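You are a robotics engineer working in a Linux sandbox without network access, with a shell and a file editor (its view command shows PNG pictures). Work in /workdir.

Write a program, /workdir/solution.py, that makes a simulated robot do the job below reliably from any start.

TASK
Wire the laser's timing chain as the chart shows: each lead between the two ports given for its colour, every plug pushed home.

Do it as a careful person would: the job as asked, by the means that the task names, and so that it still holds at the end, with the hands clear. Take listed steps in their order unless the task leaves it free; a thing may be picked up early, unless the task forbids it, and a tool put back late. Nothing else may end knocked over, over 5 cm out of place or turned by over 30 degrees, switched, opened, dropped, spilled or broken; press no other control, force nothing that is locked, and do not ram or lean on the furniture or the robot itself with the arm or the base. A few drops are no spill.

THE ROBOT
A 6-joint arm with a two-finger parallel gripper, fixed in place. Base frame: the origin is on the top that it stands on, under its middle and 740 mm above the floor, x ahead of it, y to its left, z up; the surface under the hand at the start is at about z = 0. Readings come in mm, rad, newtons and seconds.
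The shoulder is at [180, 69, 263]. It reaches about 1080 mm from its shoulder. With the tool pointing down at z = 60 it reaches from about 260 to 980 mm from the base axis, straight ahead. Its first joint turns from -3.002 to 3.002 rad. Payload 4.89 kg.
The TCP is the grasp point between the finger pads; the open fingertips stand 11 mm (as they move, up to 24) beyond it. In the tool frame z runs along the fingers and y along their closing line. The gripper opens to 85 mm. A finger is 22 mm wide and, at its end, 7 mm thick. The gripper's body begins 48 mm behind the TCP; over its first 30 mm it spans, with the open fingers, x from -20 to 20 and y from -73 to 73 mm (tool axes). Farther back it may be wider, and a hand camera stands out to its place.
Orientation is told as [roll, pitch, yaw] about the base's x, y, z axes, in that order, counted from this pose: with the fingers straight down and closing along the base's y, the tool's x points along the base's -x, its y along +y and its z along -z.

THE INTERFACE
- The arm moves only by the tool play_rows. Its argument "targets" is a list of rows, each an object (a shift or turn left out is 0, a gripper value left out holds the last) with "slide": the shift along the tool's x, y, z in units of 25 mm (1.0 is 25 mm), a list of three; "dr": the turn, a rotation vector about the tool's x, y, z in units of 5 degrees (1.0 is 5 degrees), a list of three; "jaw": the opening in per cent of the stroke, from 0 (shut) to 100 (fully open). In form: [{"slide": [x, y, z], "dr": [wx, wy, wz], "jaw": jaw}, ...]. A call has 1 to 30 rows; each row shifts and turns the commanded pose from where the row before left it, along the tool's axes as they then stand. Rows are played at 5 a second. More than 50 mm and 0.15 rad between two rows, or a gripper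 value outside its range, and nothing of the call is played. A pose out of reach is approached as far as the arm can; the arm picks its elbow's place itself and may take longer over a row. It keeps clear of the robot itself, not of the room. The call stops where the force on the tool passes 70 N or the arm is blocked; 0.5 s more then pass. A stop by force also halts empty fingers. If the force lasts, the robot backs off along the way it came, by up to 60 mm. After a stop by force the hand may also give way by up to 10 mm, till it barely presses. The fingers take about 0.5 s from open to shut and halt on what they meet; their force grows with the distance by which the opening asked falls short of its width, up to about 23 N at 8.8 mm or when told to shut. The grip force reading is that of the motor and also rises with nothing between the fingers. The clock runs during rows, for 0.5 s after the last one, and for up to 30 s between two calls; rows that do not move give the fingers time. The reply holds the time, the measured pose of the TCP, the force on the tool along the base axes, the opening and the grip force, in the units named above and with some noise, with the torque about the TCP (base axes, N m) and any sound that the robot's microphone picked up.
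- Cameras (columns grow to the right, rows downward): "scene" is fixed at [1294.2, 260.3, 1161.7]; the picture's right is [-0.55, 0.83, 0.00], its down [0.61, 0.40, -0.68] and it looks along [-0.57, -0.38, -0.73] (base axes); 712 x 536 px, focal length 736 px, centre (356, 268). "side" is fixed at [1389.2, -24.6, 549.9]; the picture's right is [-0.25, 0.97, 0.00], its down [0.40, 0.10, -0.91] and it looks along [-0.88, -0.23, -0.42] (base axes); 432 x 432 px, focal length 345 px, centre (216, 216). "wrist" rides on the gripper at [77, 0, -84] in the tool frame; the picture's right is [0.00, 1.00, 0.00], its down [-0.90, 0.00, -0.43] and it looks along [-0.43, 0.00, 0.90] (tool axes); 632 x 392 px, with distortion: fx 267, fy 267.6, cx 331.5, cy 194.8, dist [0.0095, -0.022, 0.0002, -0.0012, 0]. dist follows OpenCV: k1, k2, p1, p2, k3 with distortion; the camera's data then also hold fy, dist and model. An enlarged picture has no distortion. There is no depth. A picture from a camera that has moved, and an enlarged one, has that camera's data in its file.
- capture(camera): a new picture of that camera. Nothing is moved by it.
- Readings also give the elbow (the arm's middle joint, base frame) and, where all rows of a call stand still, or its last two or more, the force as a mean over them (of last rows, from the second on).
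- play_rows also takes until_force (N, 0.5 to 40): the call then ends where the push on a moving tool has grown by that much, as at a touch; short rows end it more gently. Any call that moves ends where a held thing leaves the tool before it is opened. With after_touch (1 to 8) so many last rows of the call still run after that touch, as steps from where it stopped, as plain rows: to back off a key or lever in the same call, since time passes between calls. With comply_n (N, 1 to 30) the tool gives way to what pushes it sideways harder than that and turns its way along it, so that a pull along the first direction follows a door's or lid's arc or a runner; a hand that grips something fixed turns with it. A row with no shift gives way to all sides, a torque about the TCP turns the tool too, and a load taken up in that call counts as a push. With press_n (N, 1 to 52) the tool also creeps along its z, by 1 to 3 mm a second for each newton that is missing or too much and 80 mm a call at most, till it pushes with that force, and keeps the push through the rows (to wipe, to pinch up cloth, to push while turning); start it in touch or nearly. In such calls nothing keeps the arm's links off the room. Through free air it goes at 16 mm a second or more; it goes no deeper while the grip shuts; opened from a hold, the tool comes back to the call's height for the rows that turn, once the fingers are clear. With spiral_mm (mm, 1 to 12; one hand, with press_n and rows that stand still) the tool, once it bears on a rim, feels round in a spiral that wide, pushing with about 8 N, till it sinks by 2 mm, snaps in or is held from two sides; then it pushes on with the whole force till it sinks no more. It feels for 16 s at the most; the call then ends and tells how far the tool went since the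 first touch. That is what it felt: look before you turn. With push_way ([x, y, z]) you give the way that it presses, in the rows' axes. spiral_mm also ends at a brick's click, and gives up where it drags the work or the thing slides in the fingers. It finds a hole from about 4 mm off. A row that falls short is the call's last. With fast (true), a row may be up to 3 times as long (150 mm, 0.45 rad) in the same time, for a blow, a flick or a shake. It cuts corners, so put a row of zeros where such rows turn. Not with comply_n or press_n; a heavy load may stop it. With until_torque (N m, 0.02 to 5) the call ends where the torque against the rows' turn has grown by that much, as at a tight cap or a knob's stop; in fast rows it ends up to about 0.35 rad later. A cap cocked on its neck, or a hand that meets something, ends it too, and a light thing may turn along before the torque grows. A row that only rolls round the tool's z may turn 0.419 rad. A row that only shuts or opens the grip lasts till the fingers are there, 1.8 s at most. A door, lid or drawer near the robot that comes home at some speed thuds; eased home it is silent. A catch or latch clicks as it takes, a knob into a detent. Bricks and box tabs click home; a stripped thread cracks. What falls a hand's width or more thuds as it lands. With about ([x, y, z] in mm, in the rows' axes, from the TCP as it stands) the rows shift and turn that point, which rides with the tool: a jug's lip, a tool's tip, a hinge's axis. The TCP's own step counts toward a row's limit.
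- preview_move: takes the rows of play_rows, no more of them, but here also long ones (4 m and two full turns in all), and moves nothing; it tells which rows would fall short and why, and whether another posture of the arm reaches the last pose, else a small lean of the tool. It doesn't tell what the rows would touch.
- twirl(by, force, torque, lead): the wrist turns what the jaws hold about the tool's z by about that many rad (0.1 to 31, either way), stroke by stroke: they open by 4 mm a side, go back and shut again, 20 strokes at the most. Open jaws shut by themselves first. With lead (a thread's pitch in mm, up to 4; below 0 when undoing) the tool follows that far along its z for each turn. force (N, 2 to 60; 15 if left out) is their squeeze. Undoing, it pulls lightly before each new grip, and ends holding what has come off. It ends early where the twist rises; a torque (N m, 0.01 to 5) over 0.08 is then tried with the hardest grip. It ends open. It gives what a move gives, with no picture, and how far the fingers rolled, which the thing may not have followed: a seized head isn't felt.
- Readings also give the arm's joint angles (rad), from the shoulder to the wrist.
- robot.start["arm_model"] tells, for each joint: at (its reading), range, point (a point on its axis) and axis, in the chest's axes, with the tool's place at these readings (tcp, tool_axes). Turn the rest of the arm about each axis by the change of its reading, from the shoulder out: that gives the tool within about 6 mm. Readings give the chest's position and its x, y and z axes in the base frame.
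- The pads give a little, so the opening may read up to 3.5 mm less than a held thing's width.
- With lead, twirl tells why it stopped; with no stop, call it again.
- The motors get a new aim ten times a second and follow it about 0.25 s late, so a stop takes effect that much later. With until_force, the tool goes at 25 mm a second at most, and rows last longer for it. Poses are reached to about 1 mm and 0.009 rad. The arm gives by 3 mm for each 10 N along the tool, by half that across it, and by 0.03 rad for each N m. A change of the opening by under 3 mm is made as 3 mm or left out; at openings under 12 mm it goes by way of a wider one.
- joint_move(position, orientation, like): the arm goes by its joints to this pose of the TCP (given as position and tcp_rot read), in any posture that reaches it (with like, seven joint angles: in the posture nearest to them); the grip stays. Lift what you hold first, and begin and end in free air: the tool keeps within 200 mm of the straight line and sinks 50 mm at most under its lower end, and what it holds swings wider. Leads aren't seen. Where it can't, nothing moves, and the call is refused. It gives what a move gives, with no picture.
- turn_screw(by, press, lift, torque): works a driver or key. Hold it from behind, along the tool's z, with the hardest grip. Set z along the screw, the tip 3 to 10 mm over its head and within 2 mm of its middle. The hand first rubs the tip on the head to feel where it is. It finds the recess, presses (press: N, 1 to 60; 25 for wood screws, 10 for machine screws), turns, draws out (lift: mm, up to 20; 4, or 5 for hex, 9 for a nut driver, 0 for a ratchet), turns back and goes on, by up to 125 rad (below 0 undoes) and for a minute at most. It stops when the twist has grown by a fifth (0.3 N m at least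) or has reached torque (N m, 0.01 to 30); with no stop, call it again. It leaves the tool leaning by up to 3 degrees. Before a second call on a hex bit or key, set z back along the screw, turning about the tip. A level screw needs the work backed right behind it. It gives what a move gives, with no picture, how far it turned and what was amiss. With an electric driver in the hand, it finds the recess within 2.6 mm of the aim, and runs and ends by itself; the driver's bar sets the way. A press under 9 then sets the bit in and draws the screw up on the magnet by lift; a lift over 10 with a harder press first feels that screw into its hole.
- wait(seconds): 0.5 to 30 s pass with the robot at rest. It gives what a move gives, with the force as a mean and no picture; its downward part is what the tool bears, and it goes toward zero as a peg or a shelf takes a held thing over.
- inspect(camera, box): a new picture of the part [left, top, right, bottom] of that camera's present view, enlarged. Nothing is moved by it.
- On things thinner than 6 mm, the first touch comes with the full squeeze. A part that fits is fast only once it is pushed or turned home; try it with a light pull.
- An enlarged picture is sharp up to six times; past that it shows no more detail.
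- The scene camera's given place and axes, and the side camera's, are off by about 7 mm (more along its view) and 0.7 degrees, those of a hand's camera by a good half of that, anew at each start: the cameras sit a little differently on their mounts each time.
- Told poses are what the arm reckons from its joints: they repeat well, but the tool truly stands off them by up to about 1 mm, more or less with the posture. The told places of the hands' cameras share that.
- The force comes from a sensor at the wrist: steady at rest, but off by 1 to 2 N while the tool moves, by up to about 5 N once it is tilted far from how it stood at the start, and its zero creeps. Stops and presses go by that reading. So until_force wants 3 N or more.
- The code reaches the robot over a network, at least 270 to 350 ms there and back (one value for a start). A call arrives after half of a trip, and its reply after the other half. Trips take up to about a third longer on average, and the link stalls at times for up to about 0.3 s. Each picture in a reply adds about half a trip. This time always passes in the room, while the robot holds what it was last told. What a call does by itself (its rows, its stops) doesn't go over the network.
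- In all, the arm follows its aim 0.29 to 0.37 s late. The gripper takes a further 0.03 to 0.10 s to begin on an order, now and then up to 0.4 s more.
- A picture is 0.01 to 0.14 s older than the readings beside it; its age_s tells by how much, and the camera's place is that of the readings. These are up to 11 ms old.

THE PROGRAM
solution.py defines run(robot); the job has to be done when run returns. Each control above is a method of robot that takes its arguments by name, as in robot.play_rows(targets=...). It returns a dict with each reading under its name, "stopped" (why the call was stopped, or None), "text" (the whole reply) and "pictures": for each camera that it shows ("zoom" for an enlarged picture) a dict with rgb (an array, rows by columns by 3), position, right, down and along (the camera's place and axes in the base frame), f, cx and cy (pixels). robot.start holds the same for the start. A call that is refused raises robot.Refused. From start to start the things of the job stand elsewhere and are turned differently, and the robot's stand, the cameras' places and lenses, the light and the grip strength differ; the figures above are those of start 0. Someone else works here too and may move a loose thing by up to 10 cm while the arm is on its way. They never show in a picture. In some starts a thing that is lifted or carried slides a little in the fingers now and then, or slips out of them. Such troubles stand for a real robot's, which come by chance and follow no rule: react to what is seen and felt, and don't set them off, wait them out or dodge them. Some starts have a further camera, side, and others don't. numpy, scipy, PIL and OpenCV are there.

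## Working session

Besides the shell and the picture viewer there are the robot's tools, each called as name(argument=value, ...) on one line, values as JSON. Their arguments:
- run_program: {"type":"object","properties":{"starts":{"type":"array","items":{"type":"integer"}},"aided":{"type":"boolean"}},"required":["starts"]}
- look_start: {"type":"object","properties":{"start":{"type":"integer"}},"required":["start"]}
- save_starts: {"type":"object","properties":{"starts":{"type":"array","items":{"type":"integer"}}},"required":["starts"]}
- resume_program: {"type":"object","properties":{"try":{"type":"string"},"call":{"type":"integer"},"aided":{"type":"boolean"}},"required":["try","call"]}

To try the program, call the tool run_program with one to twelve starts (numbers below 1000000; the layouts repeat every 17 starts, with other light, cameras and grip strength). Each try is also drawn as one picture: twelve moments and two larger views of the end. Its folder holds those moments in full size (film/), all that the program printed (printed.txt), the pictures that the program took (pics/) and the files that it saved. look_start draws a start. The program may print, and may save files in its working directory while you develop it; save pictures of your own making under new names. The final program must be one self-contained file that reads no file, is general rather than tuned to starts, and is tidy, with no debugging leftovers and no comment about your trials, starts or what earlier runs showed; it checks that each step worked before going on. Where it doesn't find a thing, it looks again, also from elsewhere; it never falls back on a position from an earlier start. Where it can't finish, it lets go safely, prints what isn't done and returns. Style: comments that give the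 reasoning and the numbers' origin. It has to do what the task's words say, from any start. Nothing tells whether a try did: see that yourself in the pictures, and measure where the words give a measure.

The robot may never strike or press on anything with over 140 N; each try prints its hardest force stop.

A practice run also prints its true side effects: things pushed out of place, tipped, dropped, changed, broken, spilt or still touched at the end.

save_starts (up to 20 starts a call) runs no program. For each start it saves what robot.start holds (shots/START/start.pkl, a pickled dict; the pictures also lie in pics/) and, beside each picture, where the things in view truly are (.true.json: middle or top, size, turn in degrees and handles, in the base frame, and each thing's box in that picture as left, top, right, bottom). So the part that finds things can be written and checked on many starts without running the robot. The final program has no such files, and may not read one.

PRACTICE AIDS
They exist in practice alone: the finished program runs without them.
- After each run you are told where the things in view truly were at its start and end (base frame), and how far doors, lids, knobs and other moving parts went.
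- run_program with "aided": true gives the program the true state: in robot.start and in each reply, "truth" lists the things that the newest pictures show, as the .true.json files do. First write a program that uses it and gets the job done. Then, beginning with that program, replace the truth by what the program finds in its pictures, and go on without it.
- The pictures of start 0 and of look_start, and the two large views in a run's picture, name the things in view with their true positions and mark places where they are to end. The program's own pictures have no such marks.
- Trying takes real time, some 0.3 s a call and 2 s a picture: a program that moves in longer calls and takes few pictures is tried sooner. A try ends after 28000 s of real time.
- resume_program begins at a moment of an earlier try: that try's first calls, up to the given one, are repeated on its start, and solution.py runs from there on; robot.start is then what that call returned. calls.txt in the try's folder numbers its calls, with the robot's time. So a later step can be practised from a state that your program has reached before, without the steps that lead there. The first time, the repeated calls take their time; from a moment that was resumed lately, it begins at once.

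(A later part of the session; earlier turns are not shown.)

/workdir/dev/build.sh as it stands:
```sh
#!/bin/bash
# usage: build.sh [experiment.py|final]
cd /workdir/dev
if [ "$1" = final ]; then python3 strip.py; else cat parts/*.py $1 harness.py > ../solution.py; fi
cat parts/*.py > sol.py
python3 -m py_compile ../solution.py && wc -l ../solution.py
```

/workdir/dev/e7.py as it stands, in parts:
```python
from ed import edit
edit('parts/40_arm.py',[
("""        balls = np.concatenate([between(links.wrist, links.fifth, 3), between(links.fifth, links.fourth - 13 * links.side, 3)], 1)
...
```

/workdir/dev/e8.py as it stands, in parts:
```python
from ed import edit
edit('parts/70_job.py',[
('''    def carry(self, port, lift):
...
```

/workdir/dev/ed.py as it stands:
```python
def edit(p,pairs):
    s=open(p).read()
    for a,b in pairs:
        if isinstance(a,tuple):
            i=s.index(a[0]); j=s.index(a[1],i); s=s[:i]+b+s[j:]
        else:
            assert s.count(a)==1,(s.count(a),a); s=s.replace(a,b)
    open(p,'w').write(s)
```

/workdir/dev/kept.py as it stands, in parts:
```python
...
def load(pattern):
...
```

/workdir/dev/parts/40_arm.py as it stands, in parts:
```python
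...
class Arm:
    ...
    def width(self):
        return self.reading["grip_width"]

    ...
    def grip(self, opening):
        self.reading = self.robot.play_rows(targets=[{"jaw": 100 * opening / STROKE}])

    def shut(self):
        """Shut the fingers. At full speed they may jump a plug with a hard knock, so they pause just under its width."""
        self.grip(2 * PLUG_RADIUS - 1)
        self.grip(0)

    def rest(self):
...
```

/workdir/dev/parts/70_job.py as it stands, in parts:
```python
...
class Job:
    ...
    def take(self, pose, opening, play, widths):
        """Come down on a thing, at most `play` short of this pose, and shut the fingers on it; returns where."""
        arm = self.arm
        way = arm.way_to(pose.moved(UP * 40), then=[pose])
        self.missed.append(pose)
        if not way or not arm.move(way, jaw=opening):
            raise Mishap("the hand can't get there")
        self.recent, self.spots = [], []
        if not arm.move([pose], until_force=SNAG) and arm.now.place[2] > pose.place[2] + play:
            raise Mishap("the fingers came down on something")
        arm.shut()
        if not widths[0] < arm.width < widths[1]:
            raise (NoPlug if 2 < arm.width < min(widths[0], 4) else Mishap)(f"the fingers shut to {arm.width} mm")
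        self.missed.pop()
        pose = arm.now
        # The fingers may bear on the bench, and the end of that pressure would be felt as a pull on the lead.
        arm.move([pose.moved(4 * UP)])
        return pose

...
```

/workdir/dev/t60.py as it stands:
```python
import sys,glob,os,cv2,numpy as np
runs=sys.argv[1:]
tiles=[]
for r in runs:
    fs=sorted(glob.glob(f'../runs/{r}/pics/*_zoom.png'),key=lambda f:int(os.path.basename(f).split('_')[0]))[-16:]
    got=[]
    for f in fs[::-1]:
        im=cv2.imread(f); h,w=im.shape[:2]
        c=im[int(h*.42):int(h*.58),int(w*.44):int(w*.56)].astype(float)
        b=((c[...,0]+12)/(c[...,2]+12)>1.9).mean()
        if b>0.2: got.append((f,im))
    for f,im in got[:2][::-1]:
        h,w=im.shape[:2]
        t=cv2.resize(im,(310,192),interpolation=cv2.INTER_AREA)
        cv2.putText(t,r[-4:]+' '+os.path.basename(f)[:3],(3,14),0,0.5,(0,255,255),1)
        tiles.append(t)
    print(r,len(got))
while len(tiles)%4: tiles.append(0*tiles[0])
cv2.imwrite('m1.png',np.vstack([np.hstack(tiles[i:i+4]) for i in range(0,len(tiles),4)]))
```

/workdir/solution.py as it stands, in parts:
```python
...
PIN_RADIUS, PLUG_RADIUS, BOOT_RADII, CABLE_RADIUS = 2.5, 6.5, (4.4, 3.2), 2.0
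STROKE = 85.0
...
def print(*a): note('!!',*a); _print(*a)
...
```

View /workdir/dev/m1.png

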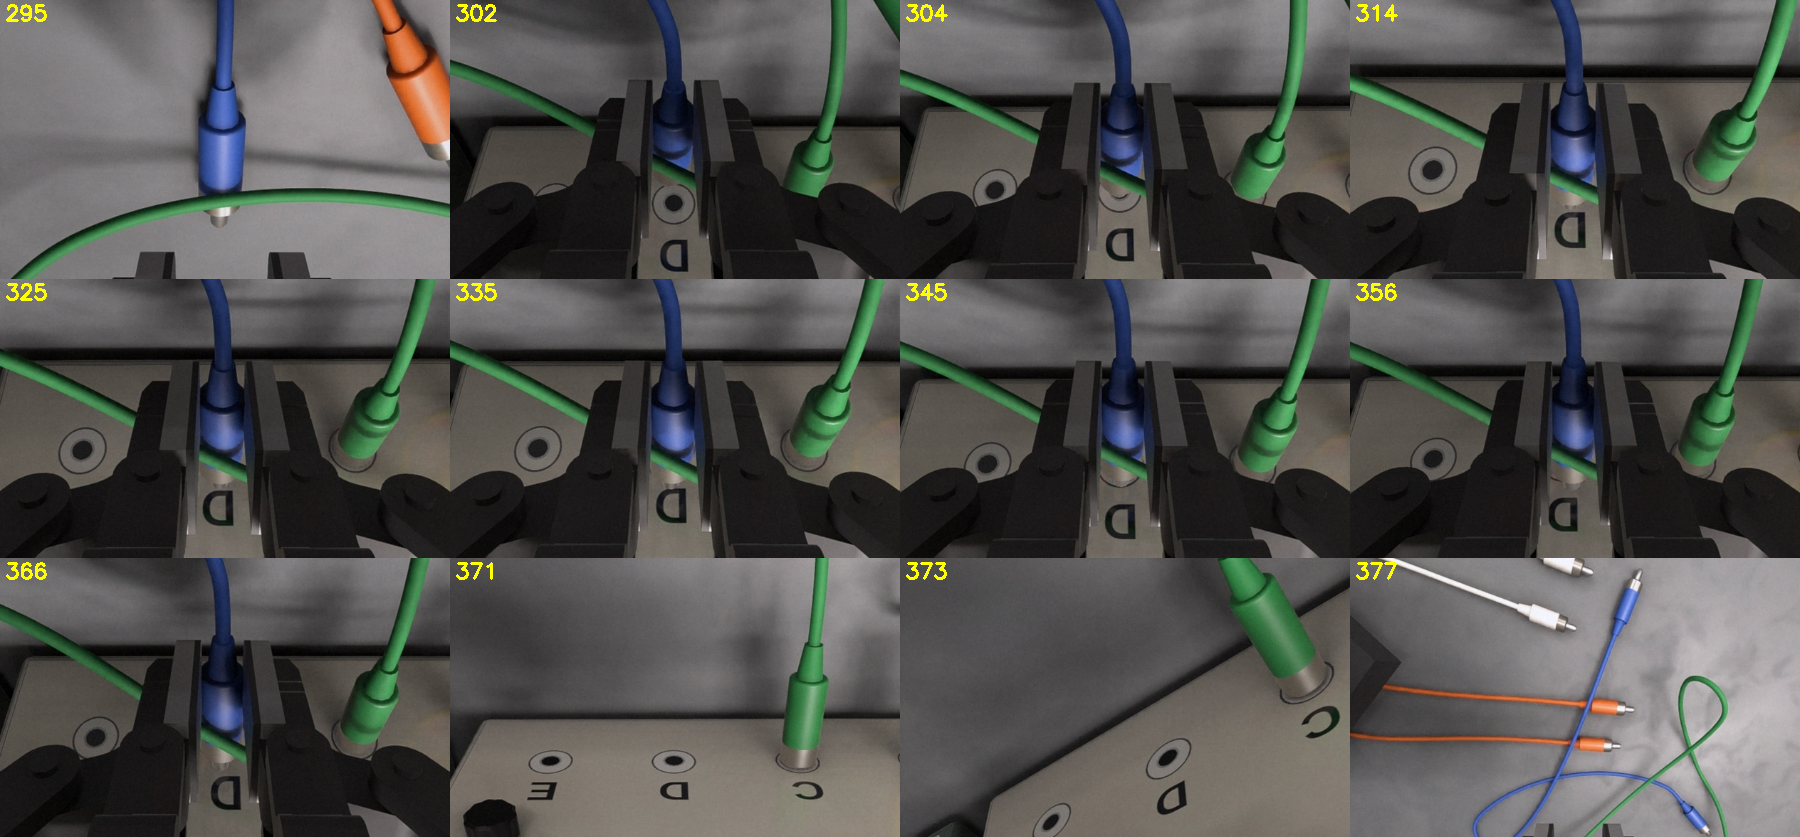

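```bash
cd /workdir/dev && python3 - <<'E'
from ed import edit
edit('parts/40_arm.py',[
('''    def shut(self):
        """Shut the fingers. At full speed they may jump a plug with a hard knock, so they pause just under its width."""
        self.grip(2 * PLUG_RADIUS - 1)
        self.grip(0)
''','''    def shut(self, widest=STROKE):
        """Shut the fingers, and squeeze unless they meet something wider than this.

        At full speed they may jump a plug with a hard knock, so they pause just under its width.
        """
        self.grip(2 * PLUG_RADIUS - 1)
        if self.width < widest:
            self.grip(0)
'''),
])
edit('parts/70_job.py',[
('''        arm.shut()
        if not widths[0]''','''        arm.shut(widest=2 * PLUG_RADIUS + 2)  # a plug that is squeezed together with a cable springs out
        if not widths[0]'''),
])
E
./build.sh final; awk 'length>128' ../solution.py | wc -l; grep -nE "note\(|keep\(|pickle|open\(" ../solution.py; python3 -m pyflakes ../solution.py 2>&1 | head; sed -n 1,40p ../solution.py; grep -n "def run" -A18 ../solution.py | head -24
```

```text
2002 ../solution.py
0
python3.13: No module named pyflakes
"""Wire the laser's timing chain.

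Lengths are in mm, angles in rad and forces in N, in the robot's base frame unless said otherwise.
"""
import itertools
import math
from dataclasses import dataclass, replace
from functools import cache, cached_property

import cv2
import numpy as np
from scipy.optimize import least_squares
from scipy.spatial.transform import Rotation

deg = math.radians
UP = np.array([0.0, 0.0, 1.0])

# The chart: each lead's colour and its two ports.
CHART = {
    "red": ("A", "LAMP"),
    "yellow": ("B", "Q-SWITCH"),
    "green": ("C", "GATE"),
    "blue": ("D", "TRIG"),
    "white": ("E", "CH 2"),
    "orange": ("MONITOR", "CH 1"),
}

# The instruments, measured on rectified pictures of their panels. In an instrument's own frame u runs along
# the panel (to the left as one faces it) from its middle, n out of the panel, and z up from the bench.
# name: (middle in the row's frame, width, height, ports' u, knobs' u and z)
INSTRUMENTS = {
    "laser driver": (250.0, 210.0, 128.0, {"LAMP": 30.0, "Q-SWITCH": -30.0}, [(-75.0, 100.0)]),
    "delay generator": (0.0, 250.0, 104.0, {"A": 90.0, "B": 45.0, "C": 0.0, "D": -45.0, "E": -90.0}, [(-100.0, 83.0)]),
    "gate unit": (-205.0, 130.0, 104.0, {"GATE": 30.0, "MONITOR": -30.0}, []),
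    "oscilloscope": (-395.0, 220.0, 144.0, {"CH 1": 60.0, "CH 2": 5.0, "TRIG": -50.0},
                     [(u, z) for u in (-55.0, -83.0) for z in (87.0, 113.0)]),
}
INSTRUMENT_DEPTH = 200.0
KNOB_RADIUS, KNOB_LENGTH = 7.0, 10.0
PORT_HEIGHT, HOLE_RADIUS, RING_RADIUS = 40.0, 3.25, 7.45
1967:    def run(self):
1968-        self.arm.grip(OPEN)
1969-        for u, n, elevation in LOOKOUTS[:4]:
1970-            self.look_down(self.bench.row.to_base([u, n, 0]), elevation)
1971-        self.plan_order()
1972-        # Work on one lead may draw another's plug out, so all are looked at again until none has needed a hand.
1973-        for limit in (SNUG, SNUG, HOME, HOME):
1974-            self.wire()
1975-            sound = all([self.tend(port, limit) for port in self.bench.owner if port in self.bench.filled])
1976-            if sound and self.bench.filled.issuperset(self.waits):
1977-                return
1978-            # A lead that was given up has been moved by every try, and so have the others: it gets a fresh chance.
1979-            self.failures = dict.fromkeys(CHART, 0)
1980-            self.awkward, self.phantoms, self.missed, self.recent, self.spots = [], [], [], [], []
1981-
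1982-    def withdraw(self):
1983-        """Take the hand up over the open bench."""
1984-        row = self.bench.row
1985-        self.arm.travel(Pose(row.to_base([u, n, 250]), row.inward) for u, n in ((0, 200), (100, 150), (100, 300)))
--
1988:def run(robot):
1989-    arm = Arm(robot)
1990-    try:
1991-        job = Job(arm, survey(arm))
```

```bash
cd /workdir && cp solution.py dev/old/final_v38.py && rm -rf dev/old/parts_v38 && cp -r dev/parts dev/old/parts_v38; ls shots | tr '\n' ' '; ls dev | tr '\n' ' ' | cut -c1-900; cat shots/0/pics/*scene*.true.json | python3 -c "
import json,sys
d=json.load(sys.stdin)
for t in (d if isinstance(d,list) else d.get('things',d)): print(str(t)[:200])" | grep -iv "plug\|lead" | head
```

```text
0 1 10 11 12 13 14 15 16 17 19 2 21 24 3 34 36 38 4 41 5 6 7 8 9 base.py body.py body2.py body3.py body4.py bodyx.npy build.sh cam.py closeups.py downs.py e1.py e2.py e3.py e4.py e5.py e6.py e7.py e8.py ed.py empty.py exp_close.py exp_draw.py exp_l7.py exp_l7b.py exp_l7c.py exp_lift.py exp_one.py exp_repush.py exp_s2.py exp_scan.py exp_survey.py exp_tol.py exp_tol2.py exp_touch.py fp.py harness.py info.py kept.py logs.py m1.png m2.png m3.png montage.py n.sh old parts pic.py prev.pkl prevdata.py replay.py ringfit.py scan7.py show.py sol.py state016.pkl strip.py t1.py t10.py t11.py t12.py t13.py t14.py t15.py t16.py t17.py t18.pkl t18.py t19.py t2.py t20.py t21.py t22.py t23.py t24.py t25.py t26.py t27.py t28.py t29.py t3.py t30.py t31.pkl t31.py t32.py t33.py t34.py t35.pkl t35.py t36.py t37.py t38.py t39.py t4.py t40.py t41.py t42.py t43.py t44.py t45.py t46.py t47.py t48.py t49.py t5.py t50.py t51.py t52.py t53.pkl t53.py t54.py t6.py t60.py t61.py t
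```

look_start(start=987654)

```text
clock: 0.0
position: [267.0, -485.3, 389.7]
tcp_rot: [0.0, -0.002, 0.0]
ft_force: [0.0, 0.0, 0.0]
ft_torque: [0.0, 0.0, 0.0]
grip_width: 85.3
gripper_force: 0.0
joint angles: [-1.426, 0.052, 0.0, 1.662, 1.714, 1.569, -1.426]
elbow: [70.1, -21.0, 687.1]
chest position: [0.2, 0.1, 263.2]
chest axes: [[1.0, 0.0, 0.0], [0.0, 1.0, 0.0], [0.0, 0.0, 1.0]]
pictures: runs/059_start987654/pics/000_scene.png, runs/059_start987654/pics/000_wrist.png, runs/059_start987654/pics/000_side.png
```

View /workdir/runs/059_start987654/pics/000_scene.png

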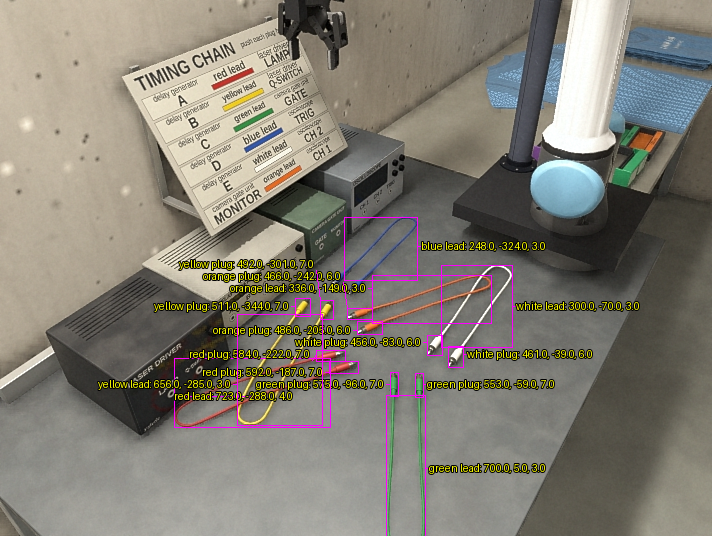

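View /workdir/runs/059_start987654/pics/000_side.png

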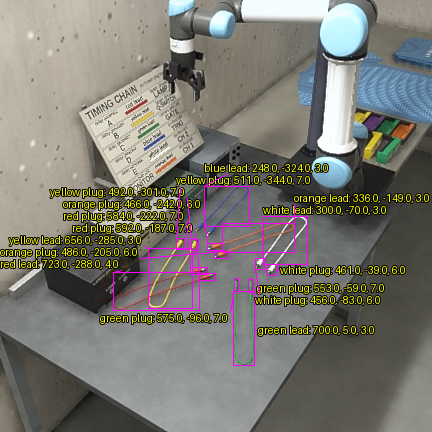

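run_program(starts=[8000,8001,8002,8003,8004,8005,8006,8007,8008,8009,8010,8011])

```text
start 8000: the program ran to its end; ended at 1126 s after 594 calls; force stops 0; side effects: none; picture: runs/060_start8000/film.png
truly, at the start (base frame, mm): green lead middle [822.0, -247.0, 3.0]; green plug middle [691.0, -154.0, 7.0], turned -71.0 degrees; green plug middle [671.0, -192.0, 7.0], turned 16.0 degrees; white lead middle [221.0, -223.0, 3.0]; white plug middle [359.0, -143.0, 7.0], turned 121.0 degrees; white plug middle [376.0, -183.0, 7.0], turned -77.0 degrees; red lead middle [806.0, -351.0, 3.0]; red plug middle [651.0, -313.0, 7.0], turned 63.0 degrees; red plug middle [646.0, -357.0, 6.0], turned -95.0 degrees; orange lead middle [306.0, -329.0, 3.0]; orange plug middle [450.0, -259.0, 7.0], turned -172.0 degrees; orange plug middle [463.0, -300.0, 7.0], turned 109.0 degrees; yellow lead middle [730.0, -342.0, 5.0]; yellow plug middle [576.0, -373.0, 7.0], turned 98.0 degrees; yellow plug middle [590.0, -413.0, 7.0], turned 106.0 degrees; blue lead middle [208.0, -456.0, 3.0]
truly, at the end (base frame, mm): green lead middle [462.0, -301.0, 20.0]; green plug middle [370.0, -438.0, 40.0], turned 179.0 degrees; green plug middle [545.0, -438.0, 40.0], turned 61.0 degrees; white lead middle [303.0, -332.0, 18.0]; white plug middle [155.0, -438.0, 40.0], turned 97.0 degrees; white plug middle [455.0, -438.0, 40.0], turned 42.0 degrees; red lead middle [735.0, -361.0, 19.0]; red plug middle [635.0, -438.0, 40.0], turned 178.0 degrees; red plug middle [822.0, -423.0, 40.0], turned 178.0 degrees; orange lead middle [240.0, -293.0, 14.0]; orange plug middle [210.0, -438.0, 40.0], turned 172.0 degrees; orange plug middle [310.0, -438.0, 39.0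], turned 113.0 degrees; yellow lead middle [704.0, -313.0, 13.0]; yellow plug middle [762.0, -421.0, 39.0], turned 41.0 degrees; yellow plug middle [591.0, -438.0, 39.0], turned 4.0 degrees; blue lead middle [285.0, -415.0, 14.0]
Looking again, as the instruments were not found.
blue lead to TRIG: the port can't be reached with the plug held so
All twelve plugs are home.

start 8001: the program ran to its end; ended at 927 s after 508 calls; force stops 0; side effects: none; picture: runs/060_start8001/film.png
truly, at the start (base frame, mm): green lead middle [738.0, -145.0, 3.0]; green plug middle [583.0, -186.0, 7.0], turned -57.0 degrees; green plug middle [600.0, -225.0, 7.0], turned 102.0 degrees; white lead middle [272.0, -164.0, 3.0]; white plug middle [430.0, -191.0, 7.0], turned 81.0 degrees; white plug middle [417.0, -232.0, 7.0], turned -117.0 degrees; red lead middle [583.0, -402.0, 3.0]; red plug middle [434.0, -343.0, 7.0], turned -94.0 degrees; red plug middle [424.0, -384.0, 7.0], turned 66.0 degrees; orange lead middle [171.0, -200.0, 3.0]; orange plug middle [326.0, -241.0, 7.0], turned 76.0 degrees; orange plug middle [309.0, -281.0, 7.0], turned -122.0 degrees; yellow lead middle [798.0, -366.0, 3.0]; yellow plug middle [638.0, -363.0, 7.0], turned -73.0 degrees; yellow plug middle [642.0, -405.0, 7.0], turned 86.0 degrees; blue lead middle [171.0, -328.0, 3.0]
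truly, at the end (base frame, mm): green lead middle [412.0, -287.0, 15.0]; green plug middle [320.0, -438.0, 40.0], turned 178.0 degrees; green plug middle [495.0, -438.0, 40.0], turned 165.0 degrees; white lead middle [263.0, -313.0, 18.0]; white plug middle [104.0, -415.0, 40.0], turned 3.0 degrees; white plug middle [405.0, -438.0, 40.0], turned 153.0 degrees; red lead middle [701.0, -403.0, 13.0]; red plug middle [765.0, -438.0, 40.0], turned 92.0 degrees; red plug middle [585.0, -438.0, 40.0], turned 3.0 degrees; orange lead middle [175.0, -292.0, 15.0]; orange plug middle [159.0, -416.0, 40.0], turned 0.0 degrees; orange plug middle [260.0, -438.0, 40.0], turned 4.0 degrees; yellow lead middle [678.0, -309.0, 16.0]; yellow plug middle [540.0, -438.0, 39.0], turned 148.0 degrees; yellow plug middle [705.0, -438.0, 40.0], turned 1.0 degrees; blue lead middle [251.0, -316.0, 18.0]
All twelve plugs are home.

start 8002: the program ran to its end; ended at 991 s after 520 calls; force stops 0; side effects: none; picture: runs/060_start8002/film.png
truly, at the start (base frame, mm): green lead middle [715.0, -38.0, 3.0]; green plug middle [570.0, -106.0, 7.0], turned -47.0 degrees; green plug middle [593.0, -142.0, 7.0], turned 112.0 degrees; white lead middle [314.0, -124.0, 3.0]; white plug middle [474.0, -134.0, 7.0], turned 88.0 degrees; white plug middle [465.0, -177.0, 7.0], turned -110.0 degrees; red lead middle [605.0, -308.0, 3.0]; red plug middle [455.0, -365.0, 7.0], turned -51.0 degrees; red plug middle [475.0, -403.0, 7.0], turned 108.0 degrees; orange lead middle [297.0, -326.0, 3.0]; orange plug middle [421.0, -224.0, 7.0], turned 131.0 degrees; orange plug middle [444.0, -261.0, 7.0], turned -69.0 degrees; yellow lead middle [761.0, -370.0, 3.0];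 yellow plug middle [601.0, -366.0, 7.0], turned -73.0 degrees; yellow plug middle [606.0, -409.0, 7.0], turned 86.0 degrees; blue lead middle [172.0, -384.0, 3.0]
truly, at the end (base frame, mm): green lead middle [462.0, -287.0, 14.0]; green plug middle [370.0, -438.0, 39.0], turned 50.0 degrees; green plug middle [545.0, -438.0, 39.0], turned 135.0 degrees; white lead middle [310.0, -319.0, 20.0]; white plug middle [154.0, -422.0, 40.0], turned 174.0 degrees; white plug middle [455.0, -438.0, 40.0], turned 90.0 degrees; red lead middle [716.0, -297.0, 15.0]; red plug middle [815.0, -438.0, 39.0], turned 113.0 degrees; red plug middle [635.0, -438.0, 39.0], turned 84.0 degrees; orange lead middle [242.0, -298.0, 13.0]; orange plug middle [209.0, -425.0, 39.0], turned 133.0 degrees; orange plug middle [310.0, -438.0, 40.0], turned 161.0 degrees; yellow lead middle [683.0, -303.0, 15.0]; yellow plug middle [755.0, -438.0, 40.0], turned 179.0 degrees; yellow plug middle [590.0, -438.0, 39.0], turned 5.0 degrees; blue lead middle [301.0, -351.0, 22.0]
All twelve plugs are home.

start 8003: the program ran to its end; ended at 936 s after 527 calls; force stops 0; side effects: none; picture: runs/060_start8003/film.png
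truly, at the start (base frame, mm): green lead middle [830.0, -71.0, 3.0]; green plug middle [679.0, -18.0, 7.0], turned -91.0 degrees; green plug middle [670.0, -60.0, 7.0], turned 68.0 degrees; white lead middle [216.0, -215.0, 3.0]; white plug middle [330.0, -102.0, 7.0], turned 142.0 degrees; white plug middle [356.0, -136.0, 7.0], turned -155.0 degrees; red lead middle [737.0, -236.0, 3.0]; red plug middle [601.0, -202.0, 7.0], turned -121.0 degrees; red plug middle [577.0, -237.0, 7.0], turned 48.0 degrees; orange lead middle [300.0, -188.0, 5.0]; orange plug middle [463.0, -190.0, 7.0], turned 127.0 degrees; orange plug middle [444.0, -229.0, 7.0], turned -126.0 degrees; yellow lead middle [824.0, -317.0, 3.0]; yellow plug middle [679.0, -263.0, 7.0], turned -112.0 degrees; yellow plug middle [662.0, -301.0, 7.0], turned 62.0 degrees; blue lead middle [201.0, -362.0, 3.0]
truly, at the end (base frame, mm): green lead middle [461.0, -250.0, 20.0]; green plug middle [370.0, -388.0, 40.0], turned 176.0 degrees; green plug middle [545.0, -388.0, 40.0], turned 41.0 degrees; white lead middle [274.0, -312.0, 27.0]; white plug middle [155.0, -388.0, 39.0], turned 15.0 degrees; white plug middle [455.0, -388.0, 40.0], turned 18.0 degrees; red lead middle [745.0, -256.0, 14.0]; red plug middle [816.0, -364.0, 40.0], turned 12.0 degrees; red plug middle [635.0, -388.0, 40.0], turned 49.0 degrees; orange lead middle [191.0, -280.0, 16.0]; orange plug middle [210.0, -388.0, 40.0], turned 175.0 degrees; orange plug middle [310.0, -388.0, 40.0], turned 47.0 degrees; yellow lead middle [704.0, -249.0, 15.0]; yellow plug middle [757.0, -375.0, 39.0], turned 20.0 degrees; yellow plug middle [590.0, -388.0, 40.0], turned 106.0 degrees; blue lead middle [284.0, -338.0, 18.0]
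All twelve plugs are home.

start 8004: the program ran to its end; ended at 928 s after 507 calls; force stops 0; side effects: none; picture: runs/060_start8004/film.png
truly, at the start (base frame, mm): green lead middle [752.0, -150.0, 3.0]; green plug middle [595.0, -122.0, 7.0], turned -82.0 degrees; green plug middle [593.0, -165.0, 7.0], turned 77.0 degrees; white lead middle [171.0, -192.0, 3.0]; white plug middle [330.0, -172.0, 7.0], turned 99.0 degrees; white plug middle [329.0, -215.0, 7.0], turned -107.0 degrees; red lead middle [823.0, -338.0, 3.0]; red plug middle [665.0, -308.0, 7.0], turned -80.0 degrees; red plug middle [663.0, -350.0, 7.0], turned -80.0 degrees; orange lead middle [303.0, -137.0, 3.0]; orange plug middle [463.0, -125.0, 7.0], turned 96.0 degrees; orange plug middle [461.0, -168.0, 7.0], turned -103.0 degrees; yellow lead middle [691.0, -398.0, 3.0]; yellow plug middle [552.0, -318.0, 7.0], turned -79.0 degrees; yellow plug middle [536.0, -358.0, 7.0], turned 33.0 degrees; blue lead middle [312.0, -246.0, 3.0]
truly, at the end (base frame, mm): green lead middle [460.0, -301.0, 20.0]; green plug middle [370.0, -438.0, 40.0], turned 179.0 degrees; green plug middle [545.0, -438.0, 39.0], turned 112.0 degrees; white lead middle [261.0, -382.0, 16.0]; white plug middle [155.0, -438.0, 40.0], turned 21.0 degrees; white plug middle [455.0, -438.0, 40.0], turned 10.0 degrees; red lead middle [776.0, -345.0, 16.0]; red plug middle [812.0, -405.0, 39.0], turned 48.0 degrees; red plug middle [635.0, -438.0, 40.0], turned -2.0 degrees; orange lead middle [252.0, -289.0, 16.0]; orange plug middle [210.0, -438.0, 40.0], turned 6.0 degrees; orange plug middle [310.0, -438.0, 40.0], turned -5.0 degrees; yellow lead middle [741.0, -387.0, 12.0];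 yellow plug middle [754.0, -421.0, 40.0], turned 52.0 degrees; yellow plug middle [590.0, -438.0, 39.0], turned 49.0 degrees; blue lead middle [277.0, -407.0, 17.0]
All twelve plugs are home.

start 8005: the program ran to its end; ended at 963 s after 504 calls; force stops 0; side effects: none; picture: runs/060_start8005/film.png
truly, at the start (base frame, mm): green lead middle [808.0, -109.0, 3.0]; green plug middle [648.0, -106.0, 7.0], turned -73.0 degrees; green plug middle [653.0, -149.0, 7.0], turned 86.0 degrees; white lead middle [327.0, -195.0, 3.0]; white plug middle [438.0, -78.0, 7.0], turned 141.0 degrees; white plug middle [463.0, -114.0, 7.0], turned -64.0 degrees; red lead middle [617.0, -251.0, 3.0]; red plug middle [474.0, -256.0, 7.0], turned -102.0 degrees; red plug middle [462.0, -297.0, 7.0], turned 67.0 degrees; orange lead middle [316.0, -153.0, 4.0]; orange plug middle [475.0, -172.0, 7.0], turned 35.0 degrees; orange plug middle [461.0, -227.0, 7.0], turned -105.0 degrees; yellow lead middle [710.0, -276.0, 3.0]; yellow plug middle [550.0, -290.0, 7.0], turned -73.0 degrees; yellow plug middle [560.0, -332.0, 7.0], turned 92.0 degrees; blue lead middle [225.0, -315.0, 3.0]
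truly, at the end (base frame, mm): green lead middle [543.0, -283.0, 25.0]; green plug middle [370.0, -388.0, 40.0], turned 178.0 degrees; green plug middle [545.0, -388.0, 40.0], turned 163.0 degrees; white lead middle [297.0, -288.0, 23.0]; white plug middle [155.0, -388.0, 40.0], turned 1.0 degrees; white plug middle [455.0, -388.0, 40.0], turned 2.0 degrees; red lead middle [668.0, -267.0, 22.0]; red plug middle [813.0, -369.0, 40.0], turned 17.0 degrees; red plug middle [635.0, -388.0, 40.0], turned 26.0 degrees; orange lead middle [252.0, -239.0, 15.0]; orange plug middle [210.0, -388.0, 40.0], turned 58.0 degrees; orange plug middle [310.0, -388.0, 40.0], turned 10.0 degrees; yellow lead middle [639.0, -249.0, 15.0]; yellow plug middle [754.0, -378.0, 39.0], turned 35.0 degrees; yellow plug middle [590.0, -388.0, 39.0], turned 40.0 degrees; blue lead middle [278.0, -345.0, 18.0]
All twelve plugs are home.

start 8006: the program ran to its end; ended at 1019 s after 570 calls; force stops 0; side effects: none; picture: runs/060_start8006/film.png
truly, at the start (base frame, mm): green lead middle [681.0, -130.0, 3.0]; green plug middle [521.0, -119.0, 7.0], turned -76.0 degrees; green plug middle [524.0, -162.0, 7.0], turned 83.0 degrees; white lead middle [384.0, -107.0, 3.0]; white plug middle [500.0, 4.0, 7.0], turned 135.0 degrees; white plug middle [525.0, -31.0, 7.0], turned -63.0 degrees; red lead middle [730.0, -226.0, 3.0]; red plug middle [571.0, -206.0, 7.0], turned -79.0 degrees; red plug middle [571.0, -249.0, 7.0], turned 80.0 degrees; orange lead middle [332.0, -262.0, 3.0]; orange plug middle [462.0, -263.0, 7.0], turned 131.0 degrees; orange plug middle [485.0, -300.0, 7.0], turned -69.0 degrees; yellow lead middle [713.0, -315.0, 3.0]; yellow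 plug middle [553.0, -323.0, 7.0], turned -69.0 degrees; yellow plug middle [561.0, -365.0, 7.0], turned 90.0 degrees; blue lead middle [219.0, -375.0, 3.0]
truly, at the end (base frame, mm): green lead middle [412.0, -250.0, 15.0]; green plug middle [370.0, -388.0, 40.0], turned 176.0 degrees; green plug middle [545.0, -388.0, 40.0], turned 154.0 degrees; white lead middle [307.0, -264.0, 30.0]; white plug middle [155.0, -388.0, 40.0], turned -153.0 degrees; white plug middle [455.0, -388.0, 40.0], turned 101.0 degrees; red lead middle [725.0, -249.0, 18.0]; red plug middle [819.0, -384.0, 41.0], turned -130.0 degrees; red plug middle [635.0, -388.0, 40.0], turned 164.0 degrees; orange lead middle [307.0, -263.0, 17.0]; orange plug middle [210.0, -388.0, 40.0], turned 169.0 degrees; orange plug middle [310.0, -388.0, 40.0], turned 4.0 degrees; yellow lead middle [689.0, -255.0, 17.0]; yellow plug middle [759.0, -385.0, 40.0], turned 17.0 degrees; yellow plug middle [590.0, -388.0, 40.0], turned 2.0 degrees; blue lead middle [282.0, -363.0, 14.0]
All twelve plugs are home.

start 8007: the program ran to its end; ended at 1091 s after 543 calls; force stops 0; side effects: none; picture: runs/060_start8007/film.png
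truly, at the start (base frame, mm): green lead middle [746.0, -208.0, 3.0]; green plug middle [610.0, -123.0, 6.0], turned 63.0 degrees; green plug middle [592.0, -162.0, 6.0], turned 65.0 degrees; white lead middle [364.0, -169.0, 3.0]; white plug middle [476.0, -55.0, 7.0], turned -65.0 degrees; white plug middle [502.0, -89.0, 7.0], turned -130.0 degrees; red lead middle [726.0, -263.0, 3.0]; red plug middle [571.0, -246.0, 6.0], turned -93.0 degrees; red plug middle [564.0, -275.0, 6.0], turned -90.0 degrees; orange lead middle [276.0, -120.0, 4.0]; orange plug middle [424.0, -187.0, 7.0], turned 25.0 degrees; orange plug middle [396.0, -225.0, 7.0], turned -118.0 degrees; yellow lead middle [782.0, -323.0, 3.0]; yellow plug middle [622.0, -331.0, 7.0], turned 93.0 degrees; yellow plug middle [630.0, -373.0, 7.0], turned 59.0 degrees; blue lead middle [194.0, -388.0, 3.0]
truly, at the end (base frame, mm): green lead middle [530.0, -320.0, 19.0]; green plug middle [370.0, -438.0, 40.0], turned 1.0 degrees; green plug middle [545.0, -438.0, 40.0], turned 177.0 degrees; white lead middle [297.0, -344.0, 25.0]; white plug middle [155.0, -438.0, 40.0], turned 180.0 degrees; white plug middle [455.0, -438.0, 40.0], turned 11.0 degrees; red lead middle [692.0, -308.0, 22.0]; red plug middle [820.0, -421.0, 40.0], turned -176.0 degrees; red plug middle [635.0, -438.0, 40.0], turned 178.0 degrees; orange lead middle [253.0, -289.0, 17.0]; orange plug middle [210.0, -438.0, 40.0], turned 2.0 degrees; orange plug middle [310.0, -438.0, 40.0], turned 3.0 degrees; yellow lead middle [685.0, -309.0, 18.0]; yellow plug middle [761.0, -423.0, 40.0], turned -177.0 degrees; yellow plug middle [590.0, -438.0, 40.0], turned 143.0 degrees; blue lead middle [282.0, -381.0, 18.0]
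yellow lead to Q-SWITCH: the fingers came down on something
yellow lead to Q-SWITCH: the fingers came down on something
yellow lead to Q-SWITCH: the fingers came down on something
All twelve plugs are home.

start 8008: the program ran to its end; ended at 895 s after 486 calls; force stops 0; side effects: none; picture: runs/060_start8008/film.png
truly, at the start (base frame, mm): green lead middle [839.0, -145.0, 3.0]; green plug middle [678.0, -124.0, 7.0], turned 82.0 degrees; green plug middle [683.0, -163.0, 7.0], turned 92.0 degrees; white lead middle [343.0, -104.0, 3.0]; white plug middle [496.0, -59.0, 7.0], turned 107.0 degrees; white plug middle [503.0, -101.0, 7.0], turned -91.0 degrees; red lead middle [674.0, -97.0, 4.0]; red plug middle [531.0, -165.0, 7.0], turned -52.0 degrees; red plug middle [556.0, -200.0, 7.0], turned -52.0 degrees; orange lead middle [290.0, -264.0, 4.0]; orange plug middle [453.0, -244.0, 6.0], turned 95.0 degrees; orange plug middle [443.0, -293.0, 6.0], turned 87.0 degrees; yellow lead middle [735.0, -253.0, 3.0]; yellow plug middle [582.0, -308.0, 7.0], turned -62.0 degrees; yellow plug middle [605.0, -344.0, 7.0], turned 115.0 degrees; blue lead middle [221.0, -283.0, 3.0]
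truly, at the end (base frame, mm): green lead middle [463.0, -237.0, 16.0]; green plug middle [370.0, -388.0, 40.0], turned 178.0 degrees; green plug middle [545.0, -388.0, 40.0], turned -43.0 degrees; white lead middle [305.0, -274.0, 19.0]; white plug middle [155.0, -388.0, 40.0], turned 164.0 degrees; white plug middle [455.0, -388.0, 40.0], turned 160.0 degrees; red lead middle [719.0, -256.0, 20.0]; red plug middle [815.0, -388.0, 40.0], turned 179.0 degrees; red plug middle [635.0, -388.0, 40.0], turned 34.0 degrees; orange lead middle [190.0, -286.0, 14.0]; orange plug middle [210.0, -388.0, 40.0], turned 1.0 degrees; orange plug middle [310.0, -388.0, 40.0], turned 2.0 degrees; yellow lead middle [684.0, -254.0, 15.0]; yellow plug middle [755.0, -388.0, 40.0], turned 21.0 degrees; yellow plug middle [590.0, -388.0, 40.0], turned 49.0 degrees; blue lead middle [291.0, -327.0, 21.0]
All twelve plugs are home.

start 8009: the program ran to its end; ended at 939 s after 500 calls; force stops 0; side effects: none; picture: runs/060_start8009/film.png
truly, at the start (base frame, mm): green lead middle [699.0, 75.0, 3.0]; green plug middle [556.0, 2.0, 7.0], turned -45.0 degrees; green plug middle [581.0, -33.0, 7.0], turned 114.0 degrees; white lead middle [254.0, -31.0, 3.0]; white plug middle [414.0, -33.0, 7.0], turned 90.0 degrees; white plug middle [407.0, -76.0, 7.0], turned -108.0 degrees; red lead middle [648.0, -178.0, 3.0]; red plug middle [490.0, -152.0, 7.0], turned -82.0 degrees; red plug middle [489.0, -195.0, 7.0], turned 78.0 degrees; orange lead middle [167.0, -181.0, 3.0]; orange plug middle [320.0, -132.0, 7.0], turned 109.0 degrees; orange plug middle [327.0, -175.0, 7.0], turned -89.0 degrees; yellow lead middle [726.0, -287.0, 3.0]; yellow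 plug middle [576.0, -256.0, 7.0], turned -103.0 degrees; yellow plug middle [563.0, -297.0, 7.0], turned 69.0 degrees; blue lead middle [192.0, -314.0, 3.0]
truly, at the end (base frame, mm): green lead middle [411.0, -187.0, 16.0]; green plug middle [320.0, -338.0, 40.0], turned 179.0 degrees; green plug middle [495.0, -338.0, 40.0], turned -79.0 degrees; white lead middle [254.0, -232.0, 16.0]; white plug middle [105.0, -338.0, 40.0], turned 0.0 degrees; white plug middle [405.0, -338.0, 40.0], turned 33.0 degrees; red lead middle [672.0, -198.0, 16.0]; red plug middle [765.0, -338.0, 40.0], turned 177.0 degrees; red plug middle [585.0, -338.0, 40.0], turned 161.0 degrees; orange lead middle [210.0, -188.0, 16.0]; orange plug middle [160.0, -338.0, 40.0], turned 0.0 degrees; orange plug middle [260.0, -338.0, 40.0], turned -3.0 degrees; yellow lead middle [636.0, -205.0, 15.0]; yellow plug middle [705.0, -338.0, 39.0], turned 110.0 degrees; yellow plug middle [540.0, -338.0, 40.0], turned 2.0 degrees; blue lead middle [248.0, -260.0, 15.0]
All twelve plugs are home.

start 8010: the program ran to its end; ended at 993 s after 542 calls; force stops 0; side effects: none; picture: runs/060_start8010/film.png
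truly, at the start (base frame, mm): green lead middle [815.0, -238.0, 4.0]; green plug middle [672.0, -173.0, 6.0], turned 82.0 degrees; green plug middle [655.0, -211.0, 7.0], turned 115.0 degrees; white lead middle [232.0, -221.0, 3.0]; white plug middle [361.0, -119.0, 7.0], turned 98.0 degrees; white plug middle [377.0, -163.0, 7.0], turned -44.0 degrees; red lead middle [782.0, -227.0, 4.0]; red plug middle [623.0, -255.0, 6.0], turned 105.0 degrees; red plug middle [637.0, -293.0, 6.0], turned 109.0 degrees; orange lead middle [268.0, -179.0, 4.0]; orange plug middle [424.0, -218.0, 7.0], turned 70.0 degrees; orange plug middle [408.0, -258.0, 7.0], turned 75.0 degrees; yellow lead middle [697.0, -332.0, 3.0]; yellow plug middle [539.0, -303.0, 7.0], turned -56.0 degrees; yellow plug middle [558.0, -341.0, 7.0], turned 111.0 degrees; blue lead middle [270.0, -402.0, 3.0]
truly, at the end (base frame, mm): green lead middle [467.0, -287.0, 15.0]; green plug middle [370.0, -438.0, 40.0], turned 172.0 degrees; green plug middle [545.0, -438.0, 40.0], turned 179.0 degrees; white lead middle [281.0, -318.0, 30.0]; white plug middle [152.0, -411.0, 40.0], turned 19.0 degrees; white plug middle [455.0, -438.0, 40.0], turned 144.0 degrees; red lead middle [733.0, -308.0, 15.0]; red plug middle [815.0, -438.0, 40.0], turned 124.0 degrees; red plug middle [635.0, -438.0, 40.0], turned 169.0 degrees; orange lead middle [259.0, -292.0, 21.0]; orange plug middle [207.0, -414.0, 40.0], turned -3.0 degrees; orange plug middle [310.0, -438.0, 40.0], turned 3.0 degrees; yellow lead middle [753.0, -391.0, 15.0]; yellow plug middle [755.0, -438.0, 40.0], turned 43.0 degrees; yellow plug middle [591.0, -438.0, 40.0], turned 111.0 degrees; blue lead middle [300.0, -345.0, 19.0]
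white lead to E: the fingers came down on something
white lead to E: the fingers came down on something
All twelve plugs are home.

start 8011: the program ran to its end; ended at 1204 s after 637 calls; force stops 0; side effects: none; picture: runs/060_start8011/film.png
truly, at the start (base frame, mm): green lead middle [505.0, -556.0, 3.0]; green plug middle [432.0, -414.0, 7.0], turned -135.0 degrees; green plug middle [397.0, -438.0, 7.0], turned 24.0 degrees; white lead middle [198.0, -111.0, 3.0]; white plug middle [288.0, -243.0, 7.0], turned 36.0 degrees; white plug middle [250.0, -262.0, 7.0], turned -162.0 degrees; red lead middle [297.0, -598.0, 3.0]; red plug middle [241.0, -444.0, 6.0], turned 26.0 degrees; red plug middle [205.0, -471.0, 6.0], turned 26.0 degrees; orange lead middle [111.0, -240.0, 3.0]; orange plug middle [232.0, -345.0, 7.0], turned 50.0 degrees; orange plug middle [199.0, -374.0, 7.0], turned -148.0 degrees; yellow lead middle [325.0, -775.0, 3.0]; yellow plug middle [309.0, -615.0, 7.0], turned 7.0 degrees; yellow plug middle [266.0, -626.0, 7.0], turned -133.0 degrees; blue lead middle [-45.0, -316.0, 3.0]
truly, at the end (base frame, mm): green lead middle [217.0, -436.0, 20.0]; green plug middle [58.0, -465.0, 40.0], turned 135.0 degrees; green plug middle [181.0, -589.0, 40.0], turned 108.0 degrees; white lead middle [72.0, -349.0, 24.0]; white plug middle [-94.0, -315.0, 40.0], turned -46.0 degrees; white plug middle [118.0, -525.0, 39.0], turned 133.0 degrees; red lead middle [409.0, -696.0, 16.0]; red plug middle [372.0, -780.0, 40.0], turned 135.0 degrees; red plug middle [245.0, -653.0, 40.0], turned 123.0 degrees; orange lead middle [95.0, -286.0, 14.0]; orange plug middle [15.0, -423.0, 40.0], turned -44.0 degrees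; orange plug middle [-55.0, -354.0, 40.0], turned -46.0 degrees; yellow lead middle [329.0, -712.0, 10.0]; yellow plug middle [330.0, -737.0, 40.0], turned -135.0 degrees; yellow plug middle [213.0, -621.0, 40.0], turned -44.0 degrees; blue lead middle [7.0, -367.0, 23.0]
blue lead to TRIG: the lead is caught
blue lead to TRIG: the port can't be reached with the plug held so
white lead to CH 2: the fingers shut to 17.8 mm
All twelve plugs are home.
```

```bash
cd /workdir/dev && python3 t60.py $(ls ../runs | grep ^060) | tr '\n' ' '; cat parts/60_survey.py; ls ../runs/060_start8000/pics | head -40 | tr '\n' ' '
```

```text
060_start8000 2 060_start8001 2 060_start8002 2 060_start8003 2 060_start8004 2 060_start8005 2 060_start8006 2 060_start8007 0 060_start8008 2 060_start8009 2 060_start8010 2 060_start8011 2 # --------------------------------------------------------------------------------------------- the survey

# Views from different sides and heights tell the camera's error apart from the ports' places.
# (ports, turn from straight on, elevation, distance)
STATIONS = [(("LAMP", "Q-SWITCH"), -25, 35, 220), (("LAMP", "Q-SWITCH"), 35, 35, 220),
            (("A", "B", "C", "D", "E"), 35, 38, 250), (("A", "B", "C", "D", "E"), 0, 60, 250),
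            (("A", "B", "C", "D", "E"), -40, 30, 240), (("D", "E", "GATE", "MONITOR"), 0, 38, 210),
            (("GATE", "MONITOR"), -40, 32, 200), (("CH 1", "CH 2", "TRIG"), -50, 28, 270),
            (("CH 1", "CH 2", "TRIG"), -10, 50, 240)]


class Unfinished(Exception):
    """The job can't be carried on."""


def around(point, radius):
    return point + grid(*[[-radius, radius]] * 3)


def place_instruments(arm, turn):
    """Find each instrument by its ports, to a few mm. All viewpoints are shifted round by `turn` degrees."""
    bench, row = arm.bench, arm.bench.row
    # Stay far off at first: the row may stand 50 mm from the guess, and the camera's error may stretch it by 9 per cent.
    for u, elevation in ((-80, 38), (-20, 46), (-140, 42)):
        target = row.to_base([u, 0, PORT_HEIGHT])
        goals = [arm.viewpoint(target, row.inward + deg(turn - aside), deg(elevation), 330) for aside in (0, 15, 30)]
        if arm.travel(goals, clearance=70, jaw=STROKE):
            view = arm.look(row.to_base(grid([u - 220, u + 220], [0], [0, 80])))
            if sightings := bench.find_ports(view, "delay generator", 0.09):
                break
    else:
        raise Unfinished("the instruments were not found")
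    bench.frames = Bench(bench.row).frames
    arm.camera_error, _ = bench.adjust(sightings)

    for name in ("oscilloscope", "gate unit", "laser driver"):
        frame = bench.frames[name]
        target = frame.to_base([0, 10, PORT_HEIGHT])
        for aside, elevation, distance in ((0, 45, 280), (-25, 42, 290), (-45, 38, 310), (-15, 55, 330), (15, 50, 300)):
            if arm.travel([arm.viewpoint(target, frame.inward + deg(turn + aside), deg(elevation), distance)], clearance=60) \
                    and bench.find_ports(arm.look(frame.to_base(grid([-120, 120], [-30, 60], [PORT_HEIGHT]))), name, 0.05):
                break
        else:
            raise Unfinished(f"the {name}'s ports were not found")


def calibrate(arm, turn):
    """Measure the ports' places, and the hand camera's error with them."""
    bench, sightings = arm.bench, []

    def sight(ports, aside, elevation, distance):
        places = np.array([bench.port(port) for port in ports])
        heading = bench.panel(ports[0]).inward + deg(turn + aside)
        if arm.travel(arm.viewpoints(places.mean(0), heading, deg(elevation), distance), 25):
            view = arm.look([around(place, 20) for place in places])
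            pixels = {port: bench.see_port(view, port, 15) for port in ports}
            sightings.extend((view, port, pixel) for port, pixel in pixels.items() if pixel is not None)

    for count, station in enumerate(STATIONS):
        sight(*station)
        if count > 2 and sightings:
            arm.camera_error, _ = bench.adjust(sightings)
    if not sightings:
        raise Unfinished("no port was seen from close by")
    for aside, elevation in ((-20, 45), (10, 42), (-35, 40), (None, None)):
        arm.camera_error, misses = bench.adjust(sightings)
        good = [port for (_, port, _), miss in zip(sightings, misses) if miss < 1.5]
        unsure = [ports for _, _, _, ports, _ in INSTRUMENTS.values()
                  if sum(good.count(port) > 1 for port in ports) < 2 or not set(ports) <= set(good)]
        note("survey", np.degrees(arm.camera_error[:3]), arm.camera_error[3:].round(1), round(bench.port_height, 1), len(good), misses.max().round(1), unsure)
        if not unsure:
            return
        if aside is None:
            raise Unfinished(f"the ports {[port for ports in unsure for port in ports]} were not seen well")
        for ports in unsure:
            sight(tuple(ports), aside, elevation, 240)


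def survey(arm):
    """Find the instruments and their ports, beginning afresh from other viewpoints as long as that fails."""
    guesses = [guess_row(View(picture)) for name, picture in arm.robot.start["pictures"].items() if name != "wrist"]
    for turn, (row, _) in itertools.product((0, -12, 12), sorted(guesses, key=lambda guess: -guess[1])):
        arm.bench, arm.camera_error = Bench(row), np.zeros(6)
        try:
            place_instruments(arm, turn)
            calibrate(arm, turn)
            return arm.bench
        except Unfinished as reason:
            print(f"Looking again, as {reason}.")
    raise Unfinished("the ports were not found")

000_scene.json 000_scene.png 000_side.json 000_side.png 000_wrist.json 000_wrist.png 002_zoom.json 002_zoom.png 005_zoom.json 005_zoom.png 007_zoom.json 007_zoom.png 009_zoom.json 009_zoom.png 012_zoom.json 012_zoom.png 014_zoom.json 014_zoom.png 017_zoom.json 017_zoom.png 019_zoom.json 019_zoom.png 022_zoom.json 022_zoom.png 024_zoom.json 024_zoom.png 027_zoom.json 027_zoom.png 029_zoom.json 029_zoom.png 032_zoom.json 032_zoom.png 034_zoom.json 034_zoom.png 037_zoom.json 037_zoom.png 039_zoom.json 039_zoom.png 043_zoom.json 043_zoom.png 
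```

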